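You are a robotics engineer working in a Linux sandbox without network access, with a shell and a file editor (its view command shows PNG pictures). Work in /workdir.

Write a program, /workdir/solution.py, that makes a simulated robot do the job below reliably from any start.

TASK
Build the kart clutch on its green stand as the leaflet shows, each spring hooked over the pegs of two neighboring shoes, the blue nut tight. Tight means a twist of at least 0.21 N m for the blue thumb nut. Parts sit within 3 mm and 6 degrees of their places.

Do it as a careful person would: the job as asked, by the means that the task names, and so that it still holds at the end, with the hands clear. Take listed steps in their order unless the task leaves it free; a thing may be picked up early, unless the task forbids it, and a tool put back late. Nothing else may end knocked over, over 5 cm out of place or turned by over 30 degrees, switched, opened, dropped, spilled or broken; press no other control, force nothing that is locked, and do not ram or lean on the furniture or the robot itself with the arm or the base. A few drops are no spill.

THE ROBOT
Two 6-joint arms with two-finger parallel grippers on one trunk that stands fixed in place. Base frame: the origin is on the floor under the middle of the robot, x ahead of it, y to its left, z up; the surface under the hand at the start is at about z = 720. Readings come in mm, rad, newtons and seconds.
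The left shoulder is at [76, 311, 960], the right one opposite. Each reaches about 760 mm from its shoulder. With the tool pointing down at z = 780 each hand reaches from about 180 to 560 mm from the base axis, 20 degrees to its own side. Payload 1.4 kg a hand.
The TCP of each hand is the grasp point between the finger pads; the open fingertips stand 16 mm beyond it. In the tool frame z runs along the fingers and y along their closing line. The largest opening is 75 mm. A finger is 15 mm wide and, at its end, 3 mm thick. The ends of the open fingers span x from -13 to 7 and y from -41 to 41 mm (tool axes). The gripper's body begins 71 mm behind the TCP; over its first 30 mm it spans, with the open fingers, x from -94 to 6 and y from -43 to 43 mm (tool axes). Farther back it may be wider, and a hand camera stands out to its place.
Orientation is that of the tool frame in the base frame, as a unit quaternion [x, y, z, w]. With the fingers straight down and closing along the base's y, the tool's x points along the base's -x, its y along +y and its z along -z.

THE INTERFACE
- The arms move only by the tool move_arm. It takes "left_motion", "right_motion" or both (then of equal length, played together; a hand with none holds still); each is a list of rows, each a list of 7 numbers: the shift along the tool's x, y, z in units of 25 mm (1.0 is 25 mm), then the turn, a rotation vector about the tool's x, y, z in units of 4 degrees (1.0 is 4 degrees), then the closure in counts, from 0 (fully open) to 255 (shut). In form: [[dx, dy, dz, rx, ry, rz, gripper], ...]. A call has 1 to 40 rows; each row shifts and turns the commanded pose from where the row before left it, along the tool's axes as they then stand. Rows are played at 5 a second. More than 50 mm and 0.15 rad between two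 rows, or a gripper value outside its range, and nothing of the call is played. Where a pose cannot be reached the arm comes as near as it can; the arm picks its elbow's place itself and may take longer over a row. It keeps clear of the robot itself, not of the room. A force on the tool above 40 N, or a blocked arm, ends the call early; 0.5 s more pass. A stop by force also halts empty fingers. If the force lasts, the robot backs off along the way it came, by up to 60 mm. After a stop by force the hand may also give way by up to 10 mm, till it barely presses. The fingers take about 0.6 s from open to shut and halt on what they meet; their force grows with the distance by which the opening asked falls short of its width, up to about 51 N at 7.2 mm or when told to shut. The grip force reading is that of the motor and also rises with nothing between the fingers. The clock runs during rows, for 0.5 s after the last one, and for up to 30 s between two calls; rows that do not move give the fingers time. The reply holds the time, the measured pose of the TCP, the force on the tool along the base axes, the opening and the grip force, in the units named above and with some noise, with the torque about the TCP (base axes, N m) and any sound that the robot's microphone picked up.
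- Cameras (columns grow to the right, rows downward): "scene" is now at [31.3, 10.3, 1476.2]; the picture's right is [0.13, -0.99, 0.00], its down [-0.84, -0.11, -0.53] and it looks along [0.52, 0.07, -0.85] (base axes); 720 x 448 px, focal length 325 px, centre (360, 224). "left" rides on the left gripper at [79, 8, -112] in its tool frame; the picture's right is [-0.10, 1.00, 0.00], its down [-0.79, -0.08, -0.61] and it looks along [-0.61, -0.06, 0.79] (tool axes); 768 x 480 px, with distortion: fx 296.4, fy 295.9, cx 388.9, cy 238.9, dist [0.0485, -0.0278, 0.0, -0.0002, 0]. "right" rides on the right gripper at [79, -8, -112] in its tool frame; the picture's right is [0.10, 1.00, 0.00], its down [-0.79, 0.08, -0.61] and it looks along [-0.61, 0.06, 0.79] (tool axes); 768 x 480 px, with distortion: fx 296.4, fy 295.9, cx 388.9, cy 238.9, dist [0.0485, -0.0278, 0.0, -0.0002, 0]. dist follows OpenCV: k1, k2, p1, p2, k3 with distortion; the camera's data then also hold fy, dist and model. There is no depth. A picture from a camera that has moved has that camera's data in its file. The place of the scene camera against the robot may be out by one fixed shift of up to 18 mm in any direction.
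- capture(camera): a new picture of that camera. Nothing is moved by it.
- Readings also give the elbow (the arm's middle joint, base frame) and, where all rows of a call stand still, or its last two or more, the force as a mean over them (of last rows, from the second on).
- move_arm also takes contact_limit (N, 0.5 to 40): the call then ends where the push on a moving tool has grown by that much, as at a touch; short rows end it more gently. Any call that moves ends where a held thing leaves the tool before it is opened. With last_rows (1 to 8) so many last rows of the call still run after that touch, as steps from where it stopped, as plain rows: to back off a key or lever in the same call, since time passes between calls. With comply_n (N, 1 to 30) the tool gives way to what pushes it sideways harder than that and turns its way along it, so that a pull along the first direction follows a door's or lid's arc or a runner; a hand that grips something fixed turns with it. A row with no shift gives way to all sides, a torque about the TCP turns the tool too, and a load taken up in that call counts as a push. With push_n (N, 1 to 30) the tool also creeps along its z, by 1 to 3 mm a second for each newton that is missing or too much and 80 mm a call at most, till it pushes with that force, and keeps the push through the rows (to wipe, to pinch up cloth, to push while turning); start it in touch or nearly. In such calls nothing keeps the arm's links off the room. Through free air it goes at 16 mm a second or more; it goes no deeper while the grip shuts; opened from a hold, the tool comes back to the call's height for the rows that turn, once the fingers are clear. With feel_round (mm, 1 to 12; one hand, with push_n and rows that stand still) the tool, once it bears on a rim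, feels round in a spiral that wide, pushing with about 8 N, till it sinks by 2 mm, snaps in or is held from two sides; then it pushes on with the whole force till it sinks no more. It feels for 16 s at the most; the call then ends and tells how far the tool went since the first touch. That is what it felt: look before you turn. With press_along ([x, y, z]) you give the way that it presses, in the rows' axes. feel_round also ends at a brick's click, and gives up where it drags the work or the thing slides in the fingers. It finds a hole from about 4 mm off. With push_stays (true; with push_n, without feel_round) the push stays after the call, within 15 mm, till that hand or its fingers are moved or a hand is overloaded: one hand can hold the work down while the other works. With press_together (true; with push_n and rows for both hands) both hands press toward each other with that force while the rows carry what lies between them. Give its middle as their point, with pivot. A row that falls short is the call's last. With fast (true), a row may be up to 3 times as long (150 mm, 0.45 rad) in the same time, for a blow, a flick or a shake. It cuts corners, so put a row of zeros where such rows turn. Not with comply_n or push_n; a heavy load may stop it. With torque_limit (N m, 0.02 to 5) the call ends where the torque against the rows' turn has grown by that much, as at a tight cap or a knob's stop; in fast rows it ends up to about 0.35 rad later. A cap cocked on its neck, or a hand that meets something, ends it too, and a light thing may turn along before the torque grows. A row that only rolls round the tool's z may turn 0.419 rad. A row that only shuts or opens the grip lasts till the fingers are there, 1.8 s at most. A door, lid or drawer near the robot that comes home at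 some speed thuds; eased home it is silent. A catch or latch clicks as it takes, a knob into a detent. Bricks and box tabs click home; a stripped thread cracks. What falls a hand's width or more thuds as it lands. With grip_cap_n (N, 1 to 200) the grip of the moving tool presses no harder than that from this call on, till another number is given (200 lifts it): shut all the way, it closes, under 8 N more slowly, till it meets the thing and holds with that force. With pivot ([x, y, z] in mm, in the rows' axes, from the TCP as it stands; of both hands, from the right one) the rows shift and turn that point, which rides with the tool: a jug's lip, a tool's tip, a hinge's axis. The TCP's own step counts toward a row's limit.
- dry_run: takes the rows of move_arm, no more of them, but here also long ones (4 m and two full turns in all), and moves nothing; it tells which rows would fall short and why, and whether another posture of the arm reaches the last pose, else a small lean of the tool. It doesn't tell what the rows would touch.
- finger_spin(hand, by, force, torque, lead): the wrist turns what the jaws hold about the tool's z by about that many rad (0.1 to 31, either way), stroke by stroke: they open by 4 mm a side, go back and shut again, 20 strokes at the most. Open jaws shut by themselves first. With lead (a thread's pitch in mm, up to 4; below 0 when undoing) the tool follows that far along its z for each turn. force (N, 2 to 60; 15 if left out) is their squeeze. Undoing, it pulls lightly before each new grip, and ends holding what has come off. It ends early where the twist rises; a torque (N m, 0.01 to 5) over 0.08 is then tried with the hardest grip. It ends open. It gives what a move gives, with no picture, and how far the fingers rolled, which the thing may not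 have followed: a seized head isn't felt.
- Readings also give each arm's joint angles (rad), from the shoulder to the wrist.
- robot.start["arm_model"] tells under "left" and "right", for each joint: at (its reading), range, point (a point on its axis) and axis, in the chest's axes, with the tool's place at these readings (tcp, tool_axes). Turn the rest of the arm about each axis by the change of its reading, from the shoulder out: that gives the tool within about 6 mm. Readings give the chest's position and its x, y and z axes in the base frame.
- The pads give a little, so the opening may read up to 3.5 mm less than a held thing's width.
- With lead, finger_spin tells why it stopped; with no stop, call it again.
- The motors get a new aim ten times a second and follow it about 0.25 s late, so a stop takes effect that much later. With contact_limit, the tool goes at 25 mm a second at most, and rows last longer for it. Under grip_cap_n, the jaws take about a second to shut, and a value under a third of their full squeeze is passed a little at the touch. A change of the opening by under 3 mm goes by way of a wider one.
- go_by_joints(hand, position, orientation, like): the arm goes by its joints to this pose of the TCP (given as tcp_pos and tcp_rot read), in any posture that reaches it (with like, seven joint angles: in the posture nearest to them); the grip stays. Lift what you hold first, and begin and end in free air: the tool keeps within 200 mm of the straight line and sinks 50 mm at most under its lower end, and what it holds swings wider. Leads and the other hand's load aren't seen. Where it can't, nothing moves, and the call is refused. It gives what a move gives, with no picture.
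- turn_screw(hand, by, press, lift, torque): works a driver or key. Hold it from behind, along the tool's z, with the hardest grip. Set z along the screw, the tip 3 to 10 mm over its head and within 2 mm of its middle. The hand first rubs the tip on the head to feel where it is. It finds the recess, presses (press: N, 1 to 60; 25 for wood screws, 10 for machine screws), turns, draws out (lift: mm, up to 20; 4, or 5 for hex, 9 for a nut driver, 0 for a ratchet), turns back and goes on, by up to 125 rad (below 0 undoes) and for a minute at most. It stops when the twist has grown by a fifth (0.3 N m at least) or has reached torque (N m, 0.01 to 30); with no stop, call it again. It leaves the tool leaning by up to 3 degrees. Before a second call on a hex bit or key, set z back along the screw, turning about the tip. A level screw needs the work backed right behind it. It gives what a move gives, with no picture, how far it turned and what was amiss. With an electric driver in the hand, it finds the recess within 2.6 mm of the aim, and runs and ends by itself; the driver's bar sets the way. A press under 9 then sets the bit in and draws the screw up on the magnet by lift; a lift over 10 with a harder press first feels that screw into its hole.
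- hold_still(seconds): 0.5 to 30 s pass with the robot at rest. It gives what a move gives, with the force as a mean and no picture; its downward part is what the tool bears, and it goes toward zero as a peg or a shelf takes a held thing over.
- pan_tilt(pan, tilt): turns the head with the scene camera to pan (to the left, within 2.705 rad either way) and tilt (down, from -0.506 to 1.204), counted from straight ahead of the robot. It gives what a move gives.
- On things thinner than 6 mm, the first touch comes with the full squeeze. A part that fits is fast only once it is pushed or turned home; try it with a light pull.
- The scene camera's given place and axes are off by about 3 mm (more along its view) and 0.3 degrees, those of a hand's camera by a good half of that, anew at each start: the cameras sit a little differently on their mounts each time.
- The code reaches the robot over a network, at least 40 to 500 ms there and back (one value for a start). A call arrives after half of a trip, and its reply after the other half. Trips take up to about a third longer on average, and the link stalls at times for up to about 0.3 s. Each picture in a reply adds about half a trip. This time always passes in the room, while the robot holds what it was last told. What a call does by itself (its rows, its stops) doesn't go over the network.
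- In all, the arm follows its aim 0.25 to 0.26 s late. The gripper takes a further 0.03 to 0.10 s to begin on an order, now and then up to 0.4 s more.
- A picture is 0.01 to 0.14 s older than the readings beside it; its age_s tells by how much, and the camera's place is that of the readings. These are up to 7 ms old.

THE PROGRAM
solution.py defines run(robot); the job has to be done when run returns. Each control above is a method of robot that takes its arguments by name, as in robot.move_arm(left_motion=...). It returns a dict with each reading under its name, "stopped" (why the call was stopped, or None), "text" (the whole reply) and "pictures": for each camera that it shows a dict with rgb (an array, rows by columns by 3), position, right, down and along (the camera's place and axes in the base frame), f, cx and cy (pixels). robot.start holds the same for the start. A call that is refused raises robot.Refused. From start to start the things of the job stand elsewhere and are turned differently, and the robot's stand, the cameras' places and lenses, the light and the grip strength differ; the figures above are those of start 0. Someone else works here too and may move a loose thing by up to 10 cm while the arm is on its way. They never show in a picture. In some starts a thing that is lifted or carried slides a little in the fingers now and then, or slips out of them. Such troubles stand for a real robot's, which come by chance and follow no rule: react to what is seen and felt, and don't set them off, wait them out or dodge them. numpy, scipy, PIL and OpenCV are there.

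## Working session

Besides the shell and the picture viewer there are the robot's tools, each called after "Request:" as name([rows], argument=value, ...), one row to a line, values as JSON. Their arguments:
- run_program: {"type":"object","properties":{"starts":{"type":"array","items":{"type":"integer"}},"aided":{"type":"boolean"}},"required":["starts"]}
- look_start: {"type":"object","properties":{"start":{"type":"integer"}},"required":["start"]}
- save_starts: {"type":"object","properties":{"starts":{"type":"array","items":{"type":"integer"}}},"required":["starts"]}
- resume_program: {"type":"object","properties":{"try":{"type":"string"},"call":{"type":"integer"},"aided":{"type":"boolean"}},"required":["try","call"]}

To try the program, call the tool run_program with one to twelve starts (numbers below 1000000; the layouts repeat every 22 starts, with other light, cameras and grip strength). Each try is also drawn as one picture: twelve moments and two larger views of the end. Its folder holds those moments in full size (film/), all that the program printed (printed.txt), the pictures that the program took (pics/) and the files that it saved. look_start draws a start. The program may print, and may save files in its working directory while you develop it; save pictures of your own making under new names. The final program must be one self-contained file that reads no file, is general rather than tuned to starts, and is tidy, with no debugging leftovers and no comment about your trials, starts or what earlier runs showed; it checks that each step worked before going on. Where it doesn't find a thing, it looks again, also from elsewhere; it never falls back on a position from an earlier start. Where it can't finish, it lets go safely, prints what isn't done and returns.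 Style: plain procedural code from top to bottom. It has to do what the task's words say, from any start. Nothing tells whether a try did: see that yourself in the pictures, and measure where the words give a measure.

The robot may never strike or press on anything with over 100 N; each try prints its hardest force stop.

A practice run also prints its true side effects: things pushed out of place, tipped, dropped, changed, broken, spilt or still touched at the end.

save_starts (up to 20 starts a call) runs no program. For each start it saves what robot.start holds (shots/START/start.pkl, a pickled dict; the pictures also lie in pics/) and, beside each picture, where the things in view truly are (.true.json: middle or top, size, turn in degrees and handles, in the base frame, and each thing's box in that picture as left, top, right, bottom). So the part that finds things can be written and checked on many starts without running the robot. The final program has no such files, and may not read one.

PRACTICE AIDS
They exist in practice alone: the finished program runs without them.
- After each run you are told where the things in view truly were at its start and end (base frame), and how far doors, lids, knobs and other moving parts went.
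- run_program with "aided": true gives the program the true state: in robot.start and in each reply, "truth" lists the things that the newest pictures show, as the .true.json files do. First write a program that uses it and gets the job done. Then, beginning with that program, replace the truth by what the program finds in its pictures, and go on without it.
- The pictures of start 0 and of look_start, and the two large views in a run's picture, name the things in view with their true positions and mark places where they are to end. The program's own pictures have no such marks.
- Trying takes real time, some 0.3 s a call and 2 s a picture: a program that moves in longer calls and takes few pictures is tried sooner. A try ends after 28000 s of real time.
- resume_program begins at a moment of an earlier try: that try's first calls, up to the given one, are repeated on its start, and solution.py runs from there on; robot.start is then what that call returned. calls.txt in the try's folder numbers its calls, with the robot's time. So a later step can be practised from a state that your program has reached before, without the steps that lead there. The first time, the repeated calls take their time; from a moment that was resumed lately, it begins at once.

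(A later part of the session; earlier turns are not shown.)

```bash
cd /workdir && cat src/plan.py
```

```text
TILTS = np.radians([0, 12, -12, 24, -24, 36, 45, 51, 57])
UPEND = math.radians(50)
AROUND = np.radians(np.arange(0, 360, 15))
ALONG = np.radians([0, 180])
RELAY_COST = 4.0


def hold(at, floor, width, gape, ways=AROUND, touch=True, cost=0.0, final=True):
    """A way to hold a part: where, how high the fingertips are, its width there, and how much wider the fingers come down.
    touch: the fingertips rest on something. final: it can be mounted like this."""
    return SimpleNamespace(at=at, floor=floor, width=width, gape=gape, ways=ways, touch=touch, cost=cost, final=final)


HOLDS = {
    "spacer": [hold((0, 0), 0, 29.6, 12)],
    "plate": [hold((0, 0), 4.8, 27.2, 11)],
    "shoe": [hold((PEG[0], 0), 16, 30.4, 10, ALONG), hold((0, 0), 3, 25.6, 14, ALONG + math.pi / 2, touch=False, final=False),
             hold(PEG, 16, 2.7, 9, cost=3, final=False), hold(PEG * [1, -1], 16, 2.7, 9, cost=3, final=False)],
    "weight": [hold((0, 0), 14, 8.8, 14, touch=False)],
    "spring": [hold((x, 0), 0, 7.1, 11, ALONG, cost=abs(x) / 10) for x in (0, -4, 4)],
    "bush": [hold((0, 0), 22, 24.7, 16, touch=False)],
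    "guard": [hold((0, 0), 1.3, 32.6, 14)],
    "drum": [hold((0, 0), 37.5, 41, 14, AROUND[::2] + math.pi / 12, touch=False)],
    "washer": [hold((0, 0), -3, 29.4, 12, touch=False), hold((0, 0), 0, 29.4, 12, cost=1)],
    "nut": [hold((0, 0), 1.5, 31.8, 14, touch=False)],
}
LYING_HOLDS = {name: [hold((side * x, 0), floor, width, 12, [way], touch=not floor, final=False) for side, way in zip((-1, 1), ALONG)]
               for name, x, floor, width in (("weight", 6, 0, 8.8), ("bush", 8, 5, 24.7))}


def stance(part):
    """The level frame in which a thing's holds are given."""
    if upright(part):
        return part.T
    return turn(heading(part.T[:, 2]), middle(part) - part.shape.radius * UP)


def grip_pose(grip, way, tilt):
    R = tool_axes(way, tilt)
    x = np.clip(6.5 * math.tan(tilt), -4, 5)
    return pose(R, np.r_[grip.at, grip.floor + abs(math.sin(tilt)) * (6 - abs(x))] - R @ (TIP + [x, 0, 0]))


def strain(hand, T):
    """How awkward a pose, and the way up from it, are for an arm."""
    cost = 0.0
    for rise in (0, 90):
        q = ik(hand, shifted(T, rise * UP - W.model[hand][6:9]))
        room = margin(None if q is None else q - W.model[hand][:6])
        if room < 0.04 or not rise and T[0, 3] < 400 and min(above_base(T), above_base(fk(hand, q - W.model[hand][:6]))) < 0:
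            return math.inf
        cost = max(cost, 0.06 / room + 0.15 * q[5] ** 2 + 0.1 * q[0] ** 2 + 0.3 * (q[4] - math.pi / 2) ** 2)
    return cost


def cloud_near(at, things):
    """Points of the things that a hand working at a place could touch."""
    points = np.vstack([apply(part.T, part.shape.cloud) for part in things] + [np.zeros((0, 3))])
    away = np.linalg.norm(points[:, :2] - at[:2], axis=1)
    return points[(away < 190) & (points[:, 2] > at[2] - 30)]


def crowding(T, opening, cloud):
    if clearance(shifted(T, 2.5 * UP), opening, cloud) < 1:
        return math.inf
    return 3 * max(0, 1 - clearance(shifted(T, 7 * UP), opening, cloud) / 6) ** 2


def mounting(hand, grip, G, seats):
    """The easiest way to bring a part to one of the seats, held with the tool at G: cost, seat, its turn there, and the drop at the end."""
    best = SimpleNamespace(cost=math.inf)
    for seat in seats:
        for a in seat.step.turns - (heading(G[:, 1]) if len(seat.step.turns) > 2 else 0):
            T = seat.T @ turn(a) @ G
            cost = strain(hand, T)
            for drop in seat.step.drops if cost < best.cost else ():
                total = cost + 0.15 * drop + crowding(shifted(T, drop * UP), grip.width + 4, seat.cloud)
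                if total < best.cost:
                    eye = apply(T, W.mount[hand][:3, 3]) + seat.step.depth * UP
                    total += 6 * max(0, math.acos(unit(eye - seat.T[:3, 3])[2]) - 0.6) * seat.step.aside
                    total += 2 * hidden(at_height(arc(5, seat.T[:2, 3]), seat.T[2, 3] + seat.step.depth + 3), eye, W.built[:1]).mean() * seat.step.aside
                if total < best.cost:
                    best = SimpleNamespace(cost=total, seat=seat, turn=a, drop=drop)
    return best


def taking(part, seats, memo, bound=math.inf, hands=SIDE):
    """The easiest way to take a thing: so that it can be mounted at once, or, with no seats given, just to shift it."""
    best = SimpleNamespace(cost=bound, hand=None)
    frame = stance(part)
    own = apply(part.T, part.shape.cloud)
    cloud = np.vstack([own, cloud_near(frame[:3, 3], [other for other in W.things if other is not part])])
    for k, grip in enumerate((HOLDS if upright(part) else LYING_HOLDS)[part.kind]):
        for tilt, hand, way in itertools.product(TILTS, hands, grip.ways) if grip.final or not seats else ():
            cost = grip.cost + (tilt / 0.6) ** 2 * (1 if seats else 0.3) + 3 * (not upright(part) and tilt < UPEND)
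            key = (hand, k, tilt, way * (not seats or len(seats[0].step.turns) <= 2))
            if cost + memo.get(key, 0) >= best.cost:
                continue
            G = grip_pose(grip, way, tilt)
            cost += strain(hand, frame @ G)
            if seats and cost < best.cost:
                if key not in memo:
                    memo[key] = mounting(hand, grip, G, seats).cost
                cost += memo[key]
            if cost < best.cost:
                cost += crowding(frame @ G, grip.width + grip.gape, cloud)
            if cost < best.cost and clearance(shifted(frame @ G, 2.5 * UP), grip.width + 4, own) > 0.5:
                best = SimpleNamespace(cost=cost, hand=hand, part=part, grip=grip, way=way, tilt=tilt)
    return best


def choose(parts, seats):
    """Which of the parts to take next, and how."""
    memo, best = {}, SimpleNamespace(cost=math.inf, hand=None)
    for part in parts:
        plan = taking(part, seats, memo, best.cost)
        best = plan if plan.hand else best
    for part in parts:
        plan = taking(part, [], {}, best.cost - RELAY_COST - 2 * W.relays)
        if plan.hand:
            plan.cost += RELAY_COST + 2 * W.relays
            best = plan
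    return best


def free_places(hand, part):
    """Some clear places on the bench, handy for this arm and for the stand."""
    places = W.bench[:, :2]
    room = np.full(len(places), 200.0)
    for other in W.things:
        edge = apply(other.T, other.shape.cloud[::4])[:, :2]
        room = np.minimum(room, cdist(places, edge).min(1) - 0.3 * other.shape.height)
    chosen = []
    for hands in ([hand], SIDE, [hand], SIDE, [hand], SIDE):
        cost = sum(((np.linalg.norm(places - [60, 300 * SIDE[h]], axis=1) - 390) / 100) ** 2 for h in {hand, *hands})
        cost += (ramp(room - part.shape.radius, 70, 10) * 2) ** 2 + np.linalg.norm(places - W.built[0].T[:2, 3], axis=1) / 300
        cost[(room < part.shape.radius + 8) | (cdist(places, chosen + [[0, 0]]).min(1) < 50)] = math.inf
        if cost.min() < math.inf:
            chosen.append(places[cost.argmin()])
    return chosen


def relay(hand, seats):
    """Where to set the held part down so that it is easy to mount from there: the tool's pose."""
    arm = W.arm[hand]
    part, memo, best = arm.held, {}, (math.inf, None)
    tilts = [arm.tilt] if arm.standing else [arm.tilt, arm.tilt - math.pi / 2][:1 + (arm.tilt > UPEND)]
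    for place, tilt in itertools.product(free_places(hand, part), tilts):
        cloud = cloud_near(np.r_[place, TABLE], W.things)
        options = []
        for azimuth in AROUND[::2]:
            T = pose(tool_axes(azimuth, tilt))
            rested = thing(part.kind, T @ inv(arm.grasp))
            by = np.r_[place - middle(rested)[:2], TABLE - apply(rested.T, part.shape.points)[:, 2].min()]
            T, rested.T = shifted(T, by), shifted(rested.T, by)
            options.append((strain(hand, T) + crowding(shifted(T, max(0, -arm.hold.floor) * UP), arm.hold.width + 10, cloud), azimuth, T, rested))
        for cost, _, T, rested in sorted(options)[:1 if upright(rested) and not KINDS[part.kind].period else None]:
            if cost < best[0]:
                spare = 20 + 10 * (not upright(rested))
                cost += taking(rested, seats, memo, min(spare, best[0] - cost)).cost if upright(rested) else spare + taking(rested, [], {}, 20).cost
            if cost < best[0] - 1e-6:
                best = (cost, T)
    return best[1]


def step(name, places, turns, depth, drops=(0,), aside=False):
    """One step of the leaflet: the part's places on the stand, the turns in which it fits, how deep it goes on, and how far it may be let fall."""
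    return SimpleNamespace(kind=name, places=places, turns=np.array(turns), depth=depth, drops=drops, aside=aside)


STEPS = [
    step("spacer", [turn(0, (0, 0, 30))], AROUND, 65, (1, 5, 9, 14)),
    step("plate", [turn(0, (0, 0, 38))], [0], 57),
    step("shoe", [turn(a) @ turn(0, (LUG, 0, 42.8)) for a in QUARTERS], [0], 13.2, aside=True),
    step("weight", [turn(a) @ turn(0, (LUG + POCKET[0], POCKET[1], 42.8)) for a in QUARTERS], AROUND, 16, (3, 6, 9), aside=True),
    step("spring", [turn(a + math.pi / 4) @ turn(math.pi / 2, (38.2, 0, 58.8)) for a in QUARTERS], ALONG, 4, aside=True),
    step("bush", [turn(0, (0, 0, 56))], AROUND, 39),
    step("guard", [turn(0, (0, 0, 68))], AROUND, 27.8),
    step("drum", [turn(0, (0, 0, 46))], AROUND, 18),
    step("washer", [turn(0, (0, 0, 96))], AROUND, 14, (0, 3.5)),
    step("nut", [turn(0, (0, 0, 99))], AROUND, 11),
]


def seat_pose(this, k):
    """Where the part of a step belongs, by what is known of the parts that carry it."""
    T = W.built[0].T @ this.places[k]
    shoes = {part.place: part.T for part in W.built if part.kind == "shoe"}
    if this.kind == "weight":
        return shoes[k] @ turn(0, (*POCKET, 0))
    if this.kind == "spring":
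        a, b = apply(shoes[k], [*PEG, 16]), apply(shoes[(k + 1) % 4], [*PEG * [1, -1], 16])
        return turn(heading(b - a), (a + b) / 2)
    if this.kind == "shoe":
        return next(part.T for part in W.built if part.kind == "plate") @ inv(STEPS[1].places[0]) @ this.places[k]
    return T


def open_seats(this):
    taken = [part.place for part in W.built if part.kind == this.kind]
    seats = [SimpleNamespace(step=this, place=k, T=seat_pose(this, k)) for k in range(len(this.places)) if k not in taken]
    for seat in seats:
        seat.cloud = cloud_near(seat.T[:3, 3] + (HOLDS[this.kind][0].floor + 20) * UP, W.things)
    return seats
```

```bash
cd /workdir && cat src/act.py src/dbg.py src/e4.py
```

```text
def carried(hand):
    """The held part where the arm has it now."""
    arm = W.arm[hand]
    arm.held.T = tool(hand) @ inv(arm.grasp)
    return arm.held


def headroom(hand, poses, gap=18.0):
    """How far each pose has to rise for the hand and its load to pass over all things near."""
    arm = W.arm[hand]
    points = np.vstack(gripper_corners(75) + ([apply(inv(arm.grasp), arm.held.shape.tops * [1, 1, 0])] if arm.held else []))
    tops = np.vstack([apply(part.T, part.shape.tops) for part in W.things])
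    needs = []
    for T in poses:
        p = apply(T, points)
        near = tops[np.linalg.norm(tops[:, :2] - T[:2, 3], axis=1) < 260]
        needs.append(np.where(cdist(p[:, :2], near[:, :2]) < 50, near[:, 2], TABLE).max(1, initial=TABLE + 10) + gap - p[:, 2])
    return np.maximum(np.max(needs, 1), [max(0, 10 - above_base(T)) for T in poses])


def travel(hand, T):
    """Goes straight up, across over all things, and stops above a pose, as low as is safe."""
    arm = W.arm[hand]
    for other in SIDE:
        if other != hand:
            park(other)
    arm.parked = False
    start = tool(hand)
    a, b = (shifted(P, rise * UP) for P, rise in zip((start, T), headroom(hand, (start, T))))
    poses = [a] + [true_tool(hand, q) for q in joint_path(hand, angles(hand, a), angles(hand, b), 40)]
    k = np.arange(len(poses))
    rises = (headroom(hand, poses) - 22 * np.maximum(0, abs(k[:, None] - k) - 1)).max(1)
    poses = [shifted(P, max(rise, 0) * UP) for P, rise in zip(poses, rises)]
    path = line(hand, start, poses[0], 30) + [angles(hand, P) for P in poses[1:]]
    if rises[-1] > 3:
        path += line(hand, poses[-1], b, 25)
    if not drive(hand, path):
        raise Setback("the arm was stopped on its way")


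def park(hand):
    if not W.arm[hand].parked:
        travel(hand, true_tool(hand, posture(hand, *PARK)))
        W.arm[hand].parked = True


def view_pose(hand, target, distance, azimuth, tilt):
    R = tool_axes(azimuth, tilt)
    return pose(R, target - R @ apply(W.mount[hand], unit([0, -0.35, 1]) * distance))


def inspect(target, distance, count):
    """Pictures of a place from as steeply above as the arms can get, each from another side."""
    views = []
    for hand, azimuth, tilt in itertools.product(SIDE, AROUND[::2], TILTS[:-2]):
        T = view_pose(hand, target, distance, azimuth, tilt)
        cost = strain(hand, T) + 3 * tilt + 0.5 * W.arm[hand].parked
        if cost < math.inf:
            views.append((cost, hand, T, unit(apply(T, W.mount[hand][:3, 3]) - target)))
    shots = []
    while views and len(shots) < count:
        _, hand, T, way = min(views, key=lambda view: view[0])
        W.arm[hand].grip = 0.0
        travel(hand, T)
        shots.append(shoot(hand))
        views = [(cost + 3 * (other != hand), other, T, w) for cost, other, T, w in views if w @ way < 0.88]
    return shots


def orient(part):
    """Looks closely at the stand or the plate to see on which side its flat is."""
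    scores = 0
    for shot in inspect(apply(part.T, [0, 0, part.shape.prisms[2].high]), 150, 2):
        if not track(shot, part, 6):
            part.sure = False
            raise Setback("the %s is not where it was" % part.kind)
        scores = scores + flat_side(shot, part)
    say("flat", part.kind, scores, math.degrees(heading(part.T[:, 0])))  #D
    part.T = part.T @ turn(QUARTERS[np.argmax(scores)])
    part.oriented = True


def measure_held(hand, shot):
    """Fits the held part to a picture; if it is not where it was, it may have slid or swung. Tells how well the picture agrees."""
    arm = W.arm[hand]
    snap("held", shot, hand)  #D
    part, T = carried(hand), tool(hand)
    frame = turn(heading(T[:, 1]) - math.pi / 2, apply(T, TIP))
    spin = 0.03 if KINDS[part.kind].period else 1e-3
    start = search(shot, part, 7, [part.T]) @ inv(part.T)
    move, agree = fit(shot, [thing(part.kind, start @ part.T)], frame, [2.5, 1.0, 0.6, 0.005, 0.01, spin], spread=2.5)
    move = move @ start
    change = inv(frame) @ move @ frame  #D
    say("  held", "%.2f" % agree, change[:3, 3], np.degrees(rotvec(change[:3, :3])), "opening", arm.opening)  #D
    show(shot, [thing(part.kind, move @ part.T)], (), "held %.2f" % agree)  #D
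    if agree > 0.3:
        arm.grasp = inv(move @ part.T) @ T
    return agree


def pick(plan, seats):
    """Takes a part from the bench."""
    hand, part = plan.hand, plan.part
    arm = W.arm[hand]

    def grasp_pose(rise):
        return shifted(stance(part) @ grip_pose(plan.grip, plan.way, plan.tilt), rise * UP)

    arm.grip = 0.0
    travel(hand, grasp_pose(30))
    shot = shoot(hand)
    if not track(shot, part, 8):
        part.sure = False
        raise Setback("the %s is not where it was" % part.kind)
    for other in without(neighbours(part, 60), *W.built):
        track(shot, other, 0)
    set_grip(hand, plan.grip.width + plan.grip.gape)
    move(hand, grasp_pose(16))
    if not track(shoot(hand), part, 0):
        part.sure = False
        raise Setback("the %s is not where it was" % part.kind)
    if plan.grip.touch:
        move(hand, grasp_pose(-2), 5, free=False)
    else:
        move(hand, grasp_pose(0), 5)
    say("  down", apply(tool(hand), TIP) - apply(grasp_pose(0), TIP))  #D
    shoot(hand)  #D
    set_grip(hand, 0)
    shoot(hand)  #D
    say("  grip", arm.opening, plan.grip.width, W.reply[hand + "_grasp_force"], apply(tool(hand), TIP) - apply(grasp_pose(0), TIP))  #D
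    if not -4.5 < arm.opening - plan.grip.width < 2:
        set_grip(hand, plan.grip.width + plan.grip.gape)
        part.sure = False
        raise Setback("the fingers missed the %s" % part.kind)
    arm.standing = upright(part)
    if not arm.standing and part.T[:3, 2] @ tool(hand)[:3, 2] > 0:
        part.T = part.T @ pose(rot([math.pi, 0, 0]), [0, 0, part.shape.height])
    arm.held, arm.hold, arm.tilt, arm.grasp, arm.load = part, plan.grip, plan.tilt, inv(part.T) @ grasp_pose(0), 9.81 * KINDS[part.kind].mass
    W.things = without(W.things, part)
    move(hand, grasp_pose(25), 10)
    measure_held(hand, shoot(hand))


def let_go(hand, opening):
    arm = W.arm[hand]
    part = carried(hand)
    arm.held, arm.load = None, 0.0
    W.things.append(part)
    set_grip(hand, opening)
    return part


def set_down(hand, T):
    """Puts the held part on the bench."""
    arm = W.arm[hand]
    T = shifted(T, max(0, -arm.hold.floor) * UP)
    travel(hand, T)
    move(hand, shifted(T, 6 * UP))
    move(hand, shifted(T, -2.5 * UP), 5, free=False)
    say("  set down", apply(tool(hand), TIP) - apply(T, TIP))  #D
    part = let_go(hand, arm.hold.width + 12)
    if upright(part):
        part.T = turn(heading(part.T[:, 0]), np.r_[part.T[:2, 3], TABLE])
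    move(hand, shifted(T, 25 * UP), 10)


def adjust(shot, group, sigma, others, turns=(0,)):
    """Fits mounted parts, as one, within the play of the first of them. Tells how well the picture agrees."""
    frame, best = group[0].T, (np.eye(4), 0.0)
    for a in turns:
        start = frame @ turn(a) @ inv(frame)
        move, agree = fit(shot, [thing(part.kind, start @ part.T) for part in group], start @ frame, sigma, without(others, *group), 2.0)
        best = (move @ start, agree) if agree > best[1] else best
    change = inv(frame) @ best[0] @ frame  #D
    say("    adjust", group[0].kind, "%.2f" % best[1], change[:3, 3], "%.1f" % math.degrees(heading(change[:, 0])))  #D
    if best[1] > 0.3:
        for part in group:
            part.T = best[0] @ part.T
    return best[1]


def mounted(*kinds):
    return [part for part in W.built if part.kind in kinds]


def measure_stand(hand, shot, this, place):
    """Fits the stand with all that is on it to a picture, then the parts that carry a seat. Tells how well the picture agrees."""
    snap("stand", shot, hand, this.kind, place)  #D
    stand = W.built[0]
    others = ([carried(hand)] if W.arm[hand].held else []) + without(neighbours(stand, 120), *W.built)
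    frame = turn(heading(stand.T[:, 0]), apply(stand.T, [0, 0, 60]))
    level = shifted(frame, -60 * UP) @ inv(stand.T)
    move, agree = fit(shot, [thing(part.kind, level @ part.T) for part in W.built], frame, [3, 3, 1.5, 0.004, 0.004, 0.01], others, 4.0)
    if agree > 0.25:
        for part in W.built:
            part.T = move @ level @ part.T
    change = inv(frame) @ move @ frame  #D
    say("  stand", "%.2f" % agree, stand.T[:3, 3], change[:3, 3], np.degrees(rotvec(change[:3, :3])))  #D
    if mounted("plate") and this.kind in ("plate", "shoe", "weight", "spring"):
        adjust(shot, mounted("plate", "shoe", "weight", "spring"), [0.3, 0.3, 0.2, 1e-3, 1e-3, 0.02], others + W.built, np.radians([0, -2, 2, -4, 4, -6, 6][:7 if this.kind == "plate" else 3]))
        for shoe in mounted("shoe"):
            if (shoe.place - place) % 4 < (2 if this.kind == "spring" else 1):
                adjust(shot, [shoe] + [part for part in mounted("weight") if part.place == shoe.place], [0.8, 0.8, 0.15, 1e-3, 1e-3, 0.03], others + W.built)
    show(shot, W.built, others, "stand %.2f" % agree, 640)  #D
    return agree


def mount(hand, plan):
    """Brings the held part to its seat and lets go of it."""
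    arm, this, place = W.arm[hand], plan.seat.step, plan.seat.place

    def goal(rise, aside=(0, 0)):
        return shifted(seat_pose(this, place) @ turn(plan.turn), np.r_[aside, rise]) @ arm.grasp

    def off(rise=0):
        return carried(hand).T[:3, 3] - seat_pose(this, place)[:3, 3] - rise * UP

    def look():
        shot = shoot(hand)
        measure_stand(hand, shot, this, place)
        measure_held(hand, shot)

    travel(hand, goal(this.depth + 5))
    for rise in (this.depth + 16, this.depth + 5):
        move(hand, goal(rise), 8)
        look()
    if "probe" in globals(): probe(hand, plan, goal, off, look)  #D
    for k in range(20):
        aside = 0.35 * math.sqrt(k) * np.array([math.cos(2.4 * k), math.sin(2.4 * k)])
        before = off(this.depth)
        move(hand, goal(this.depth - min(12, this.depth + 4), aside), 3, free=False)
        say("  peck", aside, before, off(this.depth))  #D
        if off(this.depth)[2] < -min(6, this.depth - 0.5):
            break
        if k % 3 == 0:
            look()
        move(hand, goal(this.depth + 14, aside), 8)
        move(hand, goal(this.depth + 5, aside), 3)
    else:
        raise Setback("the %s does not go on" % this.kind)
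    move(hand, goal(plan.drop or -4), 6, free=False)
    say("  slid", off(), plan.drop)  #D
    for k in range(4):
        if off(plan.drop)[2] < 2.5:
            break
        here = off()[2]
        drive(hand, [angles(hand, goal(here - 8, 3 * np.array([math.cos(a), math.sin(a)]))) for a in np.arange(14) * 0.9], free=False)
        say("  wiggled", off())  #D
        move(hand, goal(plan.drop or -4), 6, free=False)
        say("  slid", off(), plan.drop)  #D
    look()  #D
    part = let_go(hand, arm.hold.width + 5)
    part.T, part.place = seat_pose(this, place) @ turn(plan.turn), place
    W.built.append(part)
    move(hand, shifted(tool(hand), 25 * UP), 10)
    measure_stand(hand, shoot(hand), this, place)


def deliver(hand, seats):
    arm = W.arm[hand]
    plan = mounting(hand, arm.hold, arm.grasp, seats) if arm.hold.final else SimpleNamespace(cost=math.inf)
    if plan.cost + (arm.tilt / 0.6) ** 2 < 6 + 2 * W.relays:
        say("mount", arm.held.kind, plan.seat.place, "cost %.1f" % plan.cost, "psi %.0f" % (math.degrees(heading((plan.seat.T @ turn(plan.turn) @ arm.grasp)[:, 1])) - 90))  #D
        mount(hand, plan)
        W.relays = 0
    else:
        say("relay", arm.held.kind, plan.cost)  #D
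        W.relays += 1
        set_down(hand, relay(hand, seats))


def advance(this):
    seats = open_seats(this)
    for hand, arm in W.arm.items():
        if arm.held:
            return deliver(hand, seats)
    parts = [part for part in without(W.things, *W.built) if part.kind == this.kind]
    if this.kind == "plate" and not parts[0].oriented:
        orient(parts[0])
    plan = choose(parts, seats)
    say("pick", this.kind, plan.part.T[:3, 3], plan.hand, "w", plan.grip.width, "tilt %.0f way %.0f cost %.1f" % (math.degrees(plan.tilt), math.degrees(plan.way), plan.cost))  #D
    pick(plan, seats)


def begin(robot):
    wake(robot)
    shots = survey()
    robot.pan_tilt(pan=0.1, tilt=1.0)
    first_look(shots, shoot("scene"))
    W.built = W.things[:1]
    orient(W.built[0])


def run(robot):
    robot = harness(robot)  #D
    if not restore(robot):  #D
        begin(robot)
    for this in STEPS:
        while open_seats(this):
            checkpoint(this)  #D
            advance(this)
import pickle, os, time, glob, traceback
np.set_printoptions(precision=2, suppress=True, linewidth=190)
TILES = []
DEV = SimpleNamespace(calls=0, n=0, live=False, truth=None)
def say(*a): print('%4.0f' % (W.reply['t'] if hasattr(W, 'reply') else 0), *a, **({'file': DEV.log, 'flush': True} if DEV.live else {}))
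def show(s, group, others=(), label='', size=320, around=None):
    P = visible_edges(s, group, others)[0]
    uv = project(s, P) if len(P) > 3 else project(s, np.array([middle(g) for g in group]))
    box = uv if around is None else project(s, apply(group[0].T, at_height(arc(14), around)))
    c = (box.min(0) + box.max(0)) / 2; h = max((box.max(0) - box.min(0)).max() / 2 + 10, 25); sc = size / 2 / h
    M = np.array([[sc, 0, size / 2 - sc * c[0]], [0, sc, size / 2 - sc * c[1]]])
    im = cv2.warpAffine(np.asarray(s.rgb, np.uint8), M, (size, size), flags=cv2.INTER_CUBIC); im = (255 * (im / 255.) ** .7).astype(np.uint8)
    for p in (uv @ M[:, :2].T + M[:, 2])[:len(P)]: cv2.circle(im, tuple(np.round(p * 16).astype(int)), 9, (0, 255, 255), -1, cv2.LINE_AA, 4)
    cv2.putText(im, '%d t%d %s' % (len(TILES), W.reply['t'] if hasattr(W, 'reply') else 0, label), (3, 14), 0, .5, (255, 0, 255), 1, cv2.LINE_AA)
    TILES.append(cv2.imencode('.jpg', im[..., ::-1], [1, 85])[1]); LABELS.append((W.reply['t'] if hasattr(W, 'reply') else 0, label))
LABELS = []
def tiles(name, T=None, cols=6, size=320):
    t = [cv2.resize(cv2.imdecode(x, 1), (size, size), interpolation=cv2.INTER_AREA) for x in (TILES if T is None else T)]; t += [0 * t[0]] * (-len(t) % cols)
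    cv2.imwrite(name, np.vstack([np.hstack(t[i:i + cols]) for i in range(0, len(t), cols)]))
class Proxy:
    def __init__(self, robot): self.r = robot; self.start = robot.start; self.Refused = robot.Refused
    def __getattr__(self, name):
        def call(**kw):
            out = getattr(self.r, name)(**kw); DEV.calls += 1; DEV.truth = out.get('truth', DEV.truth)
            CALLS.append((DEV.calls, name, kw, {k: v for k, v in out.items() if k not in ('pictures', 'truth')}, {h: ik(h, a.aim) for h, a in getattr(W, 'arm', {}).items()})); return out
        return call
def harness(robot):
    DEV.live = True; DEV.log = open('log.txt', 'w'); return Proxy(robot)
def flat_state():
    index = list(W.things) + [a.held for a in W.arm.values() if a.held]
    at = lambda p: next(i for i, o in enumerate(index) if o is p)
    s = {k: v for k, v in vars(W).items() if k not in ('robot', 'reply', 'things', 'built', 'arm')}
    arms = {h: {**vars(a), 'held': at(a.held) if a.held else None} for h, a in W.arm.items()}
    return s, [{k: v for k, v in vars(p).items() if k != 'shape'} for p in index], len(W.things), [at(p) for p in W.built], arms
def unflatten(state):
    s, parts, n, built, arms = state
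    vars(W).update(s); index = [thing(p['kind'], p['T']) for p in parts]
    for a, p in zip(index, parts): vars(a).update(p)
    W.things, W.built = index[:n], [index[i] for i in built]
    W.arm = {h: SimpleNamespace(**{**a, 'held': None if a['held'] is None else index[a['held']]}) for h, a in arms.items()}
SNAPS = []; JPG = {}
def snap(label, shot, *args):
    if not DEV.live: return
    if not hasattr(shot, 'key'): shot.key = len(JPG); JPG[shot.key] = cv2.imencode('.jpg', np.asarray(shot.rgb, np.uint8)[..., ::-1], [1, 96, cv2.IMWRITE_JPEG_SAMPLING_FACTOR, cv2.IMWRITE_JPEG_SAMPLING_FACTOR_444])[1]
    SNAPS.append((W.reply['t'], label, args, pickle.dumps(({k: v for k, v in vars(shot).items() if k not in ('rgb', 'soft', 'free')}, flat_state()))))
def unsnap(snaps, jpg, i):
    t, label, args, blob = snaps[i]; s, state = pickle.loads(blob); unflatten(state); W.reply = {'t': t}
    return prepare(SimpleNamespace(**s, rgb=cv2.imdecode(jpg[s['key']], 1)[..., ::-1]))
CKS = []; CALLS = []; DRIVES = []
def checkpoint(this):
    CKS.append(pickle.dumps((DEV.calls, {k: v for k, v in W.reply.items() if k not in ('pictures', 'text', 'truth')}, flat_state()))); say('#', DEV.calls, this.kind)
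    if this.kind == globals().get('STOP_AT'): raise SystemExit
def restore(robot):
    if 'RESUME' not in globals(): return False
    DEV.calls, reply, state = pickle.loads(RESUME[0]); unflatten(state); W.robot, W.reply = robot, reply
    say('resumed', DEV.calls); return True
if 'run' in globals():
    real_run = globals().get('experiment', run)
    def run(robot):
        try: real_run(robot)
        except SystemExit: pass
        except Exception: print(traceback.format_exc()[-700:]); say(traceback.format_exc())
        finally:
            say('end, cpu %.0f' % time.process_time()); pickle.dump((CKS, TILES, LABELS), open('dev.pkl', 'wb')); pickle.dump((CALLS, DRIVES), open('calls.pkl', 'wb')); pickle.dump((SNAPS, JPG), open('snaps.pkl', 'wb'))
PROBED = set(); PECKS = []
def probe(hand, plan, goal, off, look):
    this = plan.seat.step; arm = W.arm[hand]
    if this.kind in PROBED or this.kind == 'spacer': return
    PROBED.add(this.kind); rng = np.random.default_rng(len(PROBED))
    view = unit(apply(tool(hand), W.mount[hand][:3, 3])[:2] - carried(hand).T[:2, 3])
    def up(d):
        move(hand, goal(this.depth + 14, d), 8); move(hand, goal(this.depth + 5, d), 3)
    for k in range(14):
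        d = 0.6 * math.sqrt(k) * np.array([math.cos(2.4 * k), math.sin(2.4 * k)])
        up(d)
        if k % 5 == 4: look()
        a = off(this.depth); move(hand, goal(this.depth - min(12, this.depth + 4), d), 3, free=False); b = c = e = off(this.depth)
        if b[2] > -min(6, this.depth - 0.5):
            shot = shoot(hand); snap('contact', shot, hand, this.kind, plan.seat.place)
            if k % 2:
                move(hand, goal(this.depth - 12, d), 3, free=False, push=6); c = off(this.depth)
            else:
                drive(hand, [angles(hand, goal(this.depth - 7, d + min(5, 1 + t / 3) * np.array([math.cos(t * 0.7), math.sin(t * 0.7)]))) for t in range(30)] + [angles(hand, goal(this.depth - 9, d))], free=False); e = off(this.depth)
        say('PROBE', this.kind, d, a, b, 'push' if k % 2 else 'scrub', c if k % 2 else e); PECKS.append((this.kind, view, d, a, b, c, e, arm.tilt))
        pickle.dump(PECKS, open('pecks.pkl', 'wb'))
    if this.kind in ('plate', 'shoe'):
        for d in ((2.5, 0), (0, -2.5)):
            up(d); move(hand, goal(this.depth - 1, d), 3, free=False); a = off(this.depth); t = W.reply['t']
            r = note(W.robot.move_arm(**{hand + '_motion': [[0.0] * 6 + [arm.grip]] * 3}, push_n=8, feel_round=4, press_along=(tool(hand)[:3, :3].T @ -UP).tolist()))
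            say('FEEL', this.kind, d, a, off(this.depth), r['t'] - t, r['stopped'], [l for l in r["text"].split("\n") if not l.startswith(("left_", "right_", "chest", "head", "t:"))])
            arm.aim = fk(hand, arm.q); goal_q = angles(hand, goal(this.depth + 25)); arm.doubt = 1.0
            move(hand, goal(this.depth + 25), 10); say(' up', off(this.depth + 25), (arm.q - goal_q) * 1e3)
            move(hand, goal(this.depth + 12), 5); move(hand, goal(this.depth + 25), 5); say(' up', off(this.depth + 25)); look()
    up((0, 0)); look()
```

```bash
cd /workdir; cat dev.py tl.py plot.py
```

```text
import pickle,glob,time,sys
def load(*names):
    g=sys._getframe(1).f_globals
    for n in names: exec(compile(open(f'/workdir/src/{n}.py').read(),f'src/{n}.py','exec'),g)
    g['np'].set_printoptions(precision=2,suppress=True,linewidth=190); g.setdefault("say",print)
# tl.py run t0 t1 [filter] [cols] [size] : sheet of overlay tiles
import sys,pickle,cv2,numpy as np,re,glob
out=[];a=sys.argv;size=int(a[6]) if len(a)>6 else 320;cols=int(a[5]) if len(a)>5 else 5
for f in sorted(sum([glob.glob(f'runs/{r}/dev.pkl') for r in a[1].split(',')],[])):
    _,T,L=pickle.load(open(f,'rb'))
    out+=[cv2.resize(cv2.imdecode(x,1),(size,size),interpolation=cv2.INTER_AREA) for x,(t,l) in zip(T,L) if float(a[2])<=t<=float(a[3]) and re.search(a[4] if len(a)>4 else '',l)]
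print(len(out));out=out[:cols*(1800//size)];out+=[0*out[0]]*(-len(out)%cols)
cv2.imwrite('v/a.png',np.vstack([np.hstack(out[i:i+cols]) for i in range(0,len(out),cols)]))
import numpy as np,cv2
COL={'r':(0,0,230),'b':(230,80,0),'g':(0,160,0),'k':(0,0,0),'m':(200,0,200),'c':(200,200,0),'y':(0,170,220)}
def panel(series,title='',w=320,h=260,xl=None,yl=None):
    im=np.full((h,w,3),255,np.uint8)
    series=[s for s in series if len(s[0])]
    if not series: return im
    X=np.concatenate([s[0] for s in series]);Y=np.concatenate([s[1] for s in series])
    x0,x1=xl or (X.min()-1e-6,X.max()+1e-6);y0,y1=yl or (Y.min()-1e-6,Y.max()+1e-6)
    f=lambda x,y:(int(38+(x-x0)/(x1-x0)*(w-46)),int(h-18-(y-y0)/(y1-y0)*(h-38)))
    def ticks(a,b):
        s=10**np.floor(np.log10((b-a)/3));s*=[1,2,5,10][int(np.searchsorted([1.6,3.2,7],(b-a)/3/s))];return np.arange(np.ceil(a/s),b/s)*s
    for t in ticks(x0,x1): cv2.line(im,f(t,y0),f(t,y1),(225,)*3);cv2.putText(im,'%g'%round(t,6),(f(t,y0)[0]-8,h-4),0,.35,(0,0,0))
    for t in ticks(y0,y1): cv2.line(im,f(x0,t),f(x1,t),(225,)*3);cv2.putText(im,'%g'%round(t,6),(1,f(x0,t)[1]+3),0,.35,(0,0,0))
    for s in series:
        c=COL[s[2][0]];P=[f(x,y) for x,y in zip(s[0],s[1])]
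        if '-' in s[2]:
            for a,b in zip(P,P[1:]): cv2.line(im,a,b,c,1,cv2.LINE_AA)
        for k,p in enumerate(P): cv2.circle(im,p,int(s[3][k]) if len(s)>3 else 2,c,-1,cv2.LINE_AA)
    cv2.putText(im,title,(40,12),0,.42,(0,0,0));return im
def sheet(P,cols,name='v/a.png'):
    P=list(P);P+=[0*P[0]+255]*(-len(P)%cols);cv2.imwrite(name,np.vstack([np.hstack(P[i:i+cols]) for i in range(0,len(P),cols)]))
```

```bash
cd /workdir && cat runs/014_start1/log.txt | cut -c1-170 | head -150; ls runs/014_start1
```

```text
  45 mount left [ 0.51 -0.69  0.37] 0.9699016615981785
  84 mount right [0.83 0.14 1.89] 0.9698630101626594
  84 calibrated {'left': np.int64(9), 'right': np.int64(9)}
  84 head [-7.25  1.21 -8.79] -2.102525095641855 [3.2, 0.5, 1.4, 0.5, 3.1, 1.9]
 126 flat stand [1.22 1.18 1.56 1.37] 87.41055753926307
 126 # 46 spacer
 126 pick spacer [500.57 598.88 719.74] left w 29.6 tilt 24 way 30 cost 0.8
 138   down [2.33 0.25 0.38]
 140   grip 28.4 29.6 50.1 [3.62 0.26 0.13]
 142   held 0.70 [-0.35  0.42 -0.56] [ 0.07  0.64 -0.  ] opening 28.4
 142 # 57 spacer
 142 mount spacer 0 cost 0.2 psi -18
 149   stand 0.85 [460.97 137.   719.86] [-0.62  1.04  0.17] [-0.23  0.01  0.28]
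 149   held 0.66 [-0.78  0.01  0.61] [-0.01 -0.07  0.  ] opening 28.4
 151   stand 0.84 [461.09 136.82 719.71] [ 0.14  0.03 -0.14] [-0.13 -0.02  0.04]
 151   held 0.56 [-0.2   0.11 -0.09] [ 0.02  0.55 -0.  ] opening 28.4
 154   peck [0. 0.] [ 0.31 -0.06  5.49] [  0.67  -0.19 -10.15]
 158   slid [ 0.61 -0.13  3.44] 1
 158   stand 0.84 [460.5  137.12 720.15] [-0.24 -0.78  0.43] [ 0.04  0.02 -0.1 ]
 158   held 0.51 [ 0.28 -0.08 -0.37] [ 0.01  0.56 -0.  ] opening 28.4
 161   stand 0.78 [461.74 136.6  720.73] [0.46 1.07 0.58] [0.22 0.   0.11]
 161 # 68 plate
 174 flat plate [1.49 1.8  1.5  1.47] -67.63174248270558
 174 pick plate [569.11 306.85 719.84] left w 27.2 tilt 12 way 15 cost 0.6
 183   down [1.28 1.9  1.04]
 184   grip 26.9 27.2 50.5 [ 1.52  0.97 -0.05]
 186   held 0.62 [-2.37  0.49 -0.44] [0.21 0.29 0.24] opening 26.9
 186 # 83 plate
 186 mount plate 0 cost 0.3 psi -78
 194   stand 0.83 [459.57 136.7  719.92] [-0.24 -1.59 -0.81] [-0.34 -0.21 -0.12]
 194   held 0.71 [-0.15  0.02  0.18] [-0.03  0.12  0.33] opening 26.9
 196   stand 0.77 [459.62 136.52 719.91] [ 0.15 -0.03 -0.01] [-0.26 -0.24  0.13]
 196   held 0.68 [-0.01  0.01  0.01] [-0.02  0.   -0.01] opening 26.9
 202 PROBE plate [0. 0.] [0.37 0.33 6.94] [  1.86  -0.14 -10.1 ] scrub [  1.86  -0.14 -10.1 ]
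 211 PROBE plate [-0.44  0.41] [ 0.47 -0.38  6.82] [ 0.21 -0.46 -0.21] push [ 0.22  0.65 -0.93]
 217 PROBE plate [ 0.07 -0.85] [ 1.19 -0.7   6.81] [ 1.65 -0.58 -9.34] scrub [ 1.65 -0.58 -9.34]
 225 PROBE plate [0.63 0.82] [0.19 0.47 5.52] [ 0.16  0.74 -0.24] push [-0.25  1.34 -0.89]
 229   stand 0.79 [459.79 136.78 720.08] [-0.19 -0.13  0.17] [ 0.02 -0.16 -0.  ]
 229   held 0.69 [-0.01  0.    0.04] [ 0.02 -0.   -0.04] opening 26.9
 239 PROBE plate [-1.18 -0.21] [-3.57  1.79  4.3 ] [-2.25  1.18 -0.31] scrub [ 1.76 -0.76 -8.91]
 245 PROBE plate [ 1.13 -0.72] [ 2.32 -0.59  6.7 ] [  2.03  -0.21 -11.35] push [  2.03  -0.21 -11.35]
 259 PROBE plate [-0.38  1.42] [0.14 0.92 6.33] [-1.07  1.45 -0.3 ] scrub [ 0.87 -2.25 -7.69]
 267 PROBE plate [-0.73 -1.41] [-1.76 -1.22  5.81] [-1.72 -0.76 -0.14] push [-2.04 -0.94 -1.25]
 273 PROBE plate [1.59 0.58] [ 1.22 -0.01  6.03] [  2.08  -0.42 -10.72] scrub [  2.08  -0.42 -10.72]
 276   stand 0.78 [459.73 136.91 720.14] [-0.14  0.31  0.07] [-0.34 -0.17  0.  ]
 276   held 0.69 [ 0.   -0.01 -0.  ] [ 0.01 -0.01 -0.05] opening 26.9
 282 PROBE plate [-1.66  0.69] [-4.34  2.02  2.66] [-2.42  1.61 -0.38] push [-2.52  0.98 -1.04]
 287 PROBE plate [ 0.8  -1.72] [ 1.9  -1.55  6.83] [ 1.72 -1.3  -8.9 ] scrub [ 1.72 -1.3  -8.9 ]
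 293 PROBE plate [0.59 1.9 ] [1.08 0.82 6.48] [ 1.83 -0.09 -9.12] push [ 1.83 -0.09 -9.12]
 307 PROBE plate [-1.8  -1.04] [-0.5   0.31  7.01] [-0.47  0.11 -0.16] scrub [  1.19  -1.88 -10.27]
 313 PROBE plate [ 2.11 -0.46] [0.44 0.13 4.94] [  2.27  -0.35 -10.09] push [  2.27  -0.35 -10.09]
 335 FEEL plate (2.5, 0) [ 3.69 -0.62  0.86] [ 4.2  -0.67 -1.62] 17.399999999999977 None ["left joints allow a turn about the tool's z of: [1.047, -3.142]", 'the left too
 337  up [  1.18   1.31 -17.03] [ -1.41  23.27  27.93 -47.44  -1.01 -10.84]
 340  up [ 3.04  2.03 -9.31]
 340   stand 0.82 [460.67 135.92 720.97] [0.88 0.79 0.83] [-0.15 -0.25 -0.12]
 340   held 0.70 [-0.04  0.   -0.02] [-0.04  0.07  0.05] opening 26.9
 367 FEEL plate (0, -2.5) [ 1.15 -0.27 -7.47] [  1.4    0.12 -57.18] 21.900000000000034 None ["left joints allow a turn about the tool's z of: [1.047, -3.142]", 'the left
 370  up [  1.93  -4.15 -14.92] [ -5.71  10.67  40.78 -67.41 -26.93 -15.07]
 373  up [ 4.76 -2.99 -3.13]
 373   stand 0.80 [460.03 135.96 721.15] [-0.01 -0.5   0.18] [-0.28 -0.24 -0.16]
 373   held 0.70 [-0.01 -0.02  0.04] [-0.15 -0.27 -0.07] opening 26.9
 377   stand 0.84 [459.71 136.8  719.71] [-0.74 -0.26 -1.43] [-0.38 -0.15  0.12]
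 377   held 0.70 [ 0.02 -0.01 -0.01] [-0.05 -0.04 -0.05] opening 26.9
 381   peck [0. 0.] [ 5.7  -3.14 13.68] [ 7.54 -3.82 12.96]
 381   stand 0.83 [459.32 137.08 718.59] [-0.23 -0.38 -1.13] [-0.39 -0.12 -0.01]
 381   held 0.70 [-0.04 -0.01  0.04] [-0.03  0.11 -0.01] opening 26.9
 387   peck [-0.26  0.24] [-2.07  0.34  2.14] [-2.34  0.62  1.09]
 393   peck [ 0.04 -0.49] [ 0.76 -0.8   1.74] [  2.13  -0.58 -15.81]
 396   slid [ 2.42 -0.8   2.18] 0
 396   stand 0.80 [459.59 136.62 719.34] [0.58 0.16 0.76] [-0.27  0.   -0.01]
 396   held 0.60 [ 0.01 -0.05 -0.03] [-0.04 -0.15 -1.38] opening 26.9
 400   stand 0.73 [460.13 136.51 720.86] [-0.19  0.43  1.52] [-0.17 -0.26 -0.09]
 400     adjust plate 0.73 [-0.1   0.09  0.07] -1.0
 400 # 178 shoe
 400 pick shoe [410.88 -10.04 720.23] left w 30.4 tilt 0 way 0 cost 1.1
 411   down [ 3.77 -2.2  -0.53]
 412   grip 30.6 30.4 50.1 [ 1.49 -0.36 -2.71]
 415   held 0.80 [-1.88  0.64  2.13] [-0.25 -0.38  0.42] opening 30.6
 415 # 189 shoe
 415 mount shoe 0 cost 0.5 psi -94
 422   stand 0.74 [460.17 137.22 719.74] [-0.58  0.16 -1.12] [-0.31 -0.14  0.16]
 422     adjust plate 0.72 [0.09 0.06 0.14] 0.2
 422   held 0.79 [-0.1  -0.03  0.35] [-0.02  0.21  0.19] opening 30.6
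 424   stand 0.74 [460.42 137.4  719.66] [-0.27  0.08 -0.09] [-0.15 -0.21  0.05]
 424     adjust plate 0.72 [0.04 0.1  0.09] 0.1
 424   held 0.78 [-0.06  0.01  0.12] [ 0.04  0.01 -0.06] opening 30.6
 438 PROBE shoe [0. 0.] [-0.36 -0.96  5.48] [ 0.95 -1.33  1.1 ] scrub [ 1.35 -2.44  1.1 ]
 446 PROBE shoe [-0.44  0.41] [ 1.63 -0.87  6.94] [ 1.86 -1.32  0.74] push [ 1.33 -1.43 -0.56]
 452 PROBE shoe [ 0.07 -0.85] [-0.89 -0.88  4.85] [  0.09  -1.62 -10.87] scrub [  0.09  -1.62 -10.87]
 458 PROBE shoe [0.63 0.82] [0.86 0.66 5.37] [  1.66  -0.31 -11.39] push [  1.66  -0.31 -11.39]
 461   stand 0.72 [460.09 137.6  719.57] [-0.06 -0.49 -0.08] [-0.01 -0.1  -0.18]
 461     adjust plate 0.71 [-0.03 -0.16  0.03] -0.7
 461   held 0.75 [-0.17  0.04  0.03] [0.04 0.85 0.08] opening 30.6
 472 PROBE shoe [-1.18 -0.21] [-0.71  0.78  4.71] [ 1.34 -0.99  0.79] scrub [ 1.01 -1.51  0.68]
 478 PROBE shoe [ 1.13 -0.72] [ 1.23 -0.59  5.14] [ 3.38 -2.25 -8.46] push [ 3.38 -2.25 -8.46]
 491 PROBE shoe [-0.38  1.42] [1.54 0.3  8.73] [1.27 0.41 1.03] scrub [3.62 2.49 1.15]
 500 PROBE shoe [-0.73 -1.41] [ 1.71 -0.55  5.91] [ 1.77 -0.92  1.  ] push [ 1.65 -1.7   0.12]
 513 PROBE shoe [1.59 0.58] [1.   0.3  4.34] [1.23 0.46 1.19] scrub [ 1.91 -1.76  1.43]
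 516   stand 0.70 [459.7  136.44 719.5 ] [ 1.12 -0.19 -0.07] [-0.14 -0.14 -0.13]
 516     adjust plate 0.73 [-0.04 -0.07  0.03] 3.1
 516   held 0.71 [ 0.11 -0.02 -0.16] [0.02 0.24 0.12] opening 30.6
 522 PROBE shoe [-1.66  0.69] [-6.28  3.85  5.01] [-0.97  0.35  1.15] push [-0.93  0.15  0.18]
 536 PROBE shoe [ 0.8  -1.72] [ 2.24 -3.23  7.37] [ 3.26 -3.92  1.09] scrub [ 2.06  0.2  -6.94]
 542 PROBE shoe [0.59 1.9 ] [1.06 0.42 5.02] [ 2.52 -0.5  -9.71] push [ 2.52 -0.5  -9.71]
 548 PROBE shoe [-1.8  -1.04] [ 1.54 -0.86  7.41] [ 1.28 -0.79 -9.75] scrub [ 1.28 -0.79 -9.75]
 557 PROBE shoe [ 2.11 -0.46] [ 3.66 -2.01  7.77] [ 5.52 -3.31  1.06] push [ 5.33 -3.23 -0.31]
 580 FEEL shoe (2.5, 0) [ 3.52 -2.41  2.13] [ 3.53 -2.66 -0.53] 17.899999999999977 None ["left joints allow a turn about the tool's z of: [1.047, -3.142]", 'the left tool
 582  up [ -2.2    1.93 -20.32] [  1.03  28.17  29.87 -45.71   0.74   3.83]
 585  up [ -0.66   0.49 -13.62]
 585   stand 0.72 [459.98 137.72 720.46] [-1.29  0.22  0.95] [-0.15 -0.15  0.16]
 585     adjust plate 0.71 [-0.09  0.02 -0.01] -2.3
 585   held 0.78 [-0.1   0.    0.02] [-0.    0.21 -0.07] opening 30.6
 608 FEEL shoe (0, -2.5) [-0.62  1.16  0.03] [ 1.88  2.44 -1.69] 17.899999999999977 None ["left joints allow a turn about the tool's z of: [1.047, -3.142]", 'the left too
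 610  up [-15.     2.75 -23.16] [ -8.61  35.86  31.64  -7.65 -44.11  -6.97]
 614  up [-10.95   0.83 -14.96]
 614   stand 0.72 [459.87 137.37 720.79] [ 0.34 -0.04  0.33] [-0.19 -0.17  0.04]
 614     adjust plate 0.65 [ 0.19 -0.13  0.14] 1.5
 614   held 0.74 [ 0.14 -0.05 -0.14] [-0.05 -0.28  0.12] opening 30.6
 618   stand 0.72 [460.54 136.86 720.22] [ 0.37  0.44 -0.56] [ 0.04 -0.27 -0.05]
 618     adjust plate 0.64 [0.09 0.03 0.31] 0.1
 618   held 0.71 [-0.07  0.03  0.11] [ 0.02  0.26 -0.06] opening 30.6
 621   peck [0. 0.] [-5.28  0.79 -0.14] [-2.21  0.24 -1.39]
 621   stand 0.72 [460.26 137.73 718.68] [-0.76  0.   -1.54] [-0.27 -0.18  0.12]
 621     adjust plate 0.28 [0.08 0.3  0.05] -1.3
 621   held 0.71 [ 0.05 -0.03 -0.05] [ 0.    0.07 -0.02] opening 30.6
 627   peck [-0.26  0.24] [-2.7  -1.77  2.68] [-1.71 -1.37  0.18]
 632   peck [ 0.04 -0.49] [-2.93  0.23  2.66] [-2.18  0.15  1.32]
 638   peck [0.37 0.48] [-0.06 -1.72  5.41] [  0.15  -1.4  -10.62]
 639   slid [ 0.43 -1.22  2.44] 0
 639   stand 0.68 [460.09 137.78 719.04] [ 0.   -0.32  0.36] [-0.13 -0.13 -0.11]
 639     adjust plate 0.32 [-0.2  -0.15  0.1 ] -2.5
 639   held 0.62 [ 0.12 -0.04 -0.14] [ 0.02 -0.01 -0.17] opening 30.6
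 643   stand 0.71 [460.02 137.03 720.22] [0.7  0.13 1.18] [-0.28 -0.18 -0.09]
 643     adjust plate 0.19 [-0.12  0.08 -0.01] -0.5
 643     adjust shoe 0.27 [-0.03 -0.62 -0.  ] 1.7
 643 # 291 shoe
 643 pick shoe [ 310.56 -161.98  720.  ] left w 30.4 tilt 0 way 180 cost 1.8
 654   down [ 0.01 -4.54  4.  ]
 655   grip 0.2 30.4 33.9 [-0.13 -3.5   3.43]
 657 Traceback (most recent call last):
  File "solution.py", line 1645, in run
    try: real_run(robot)
         ~~~~~~~~^^^^^^^
  File "solution.py", line 1550, in run
    advance(this)
    ~~~~~~~^^^^^^
  File "solution.py", line 1531, in advance
    pick(plan, seats)
    ~~~~^^^^^^^^^^^^^
  File "solution.py", line 1383, in pick
calls.pkl
calls.txt
dev.pkl
film
film.png
log.txt
pecks.pkl
pics
printed.txt
snaps.pkl
solution.py
```

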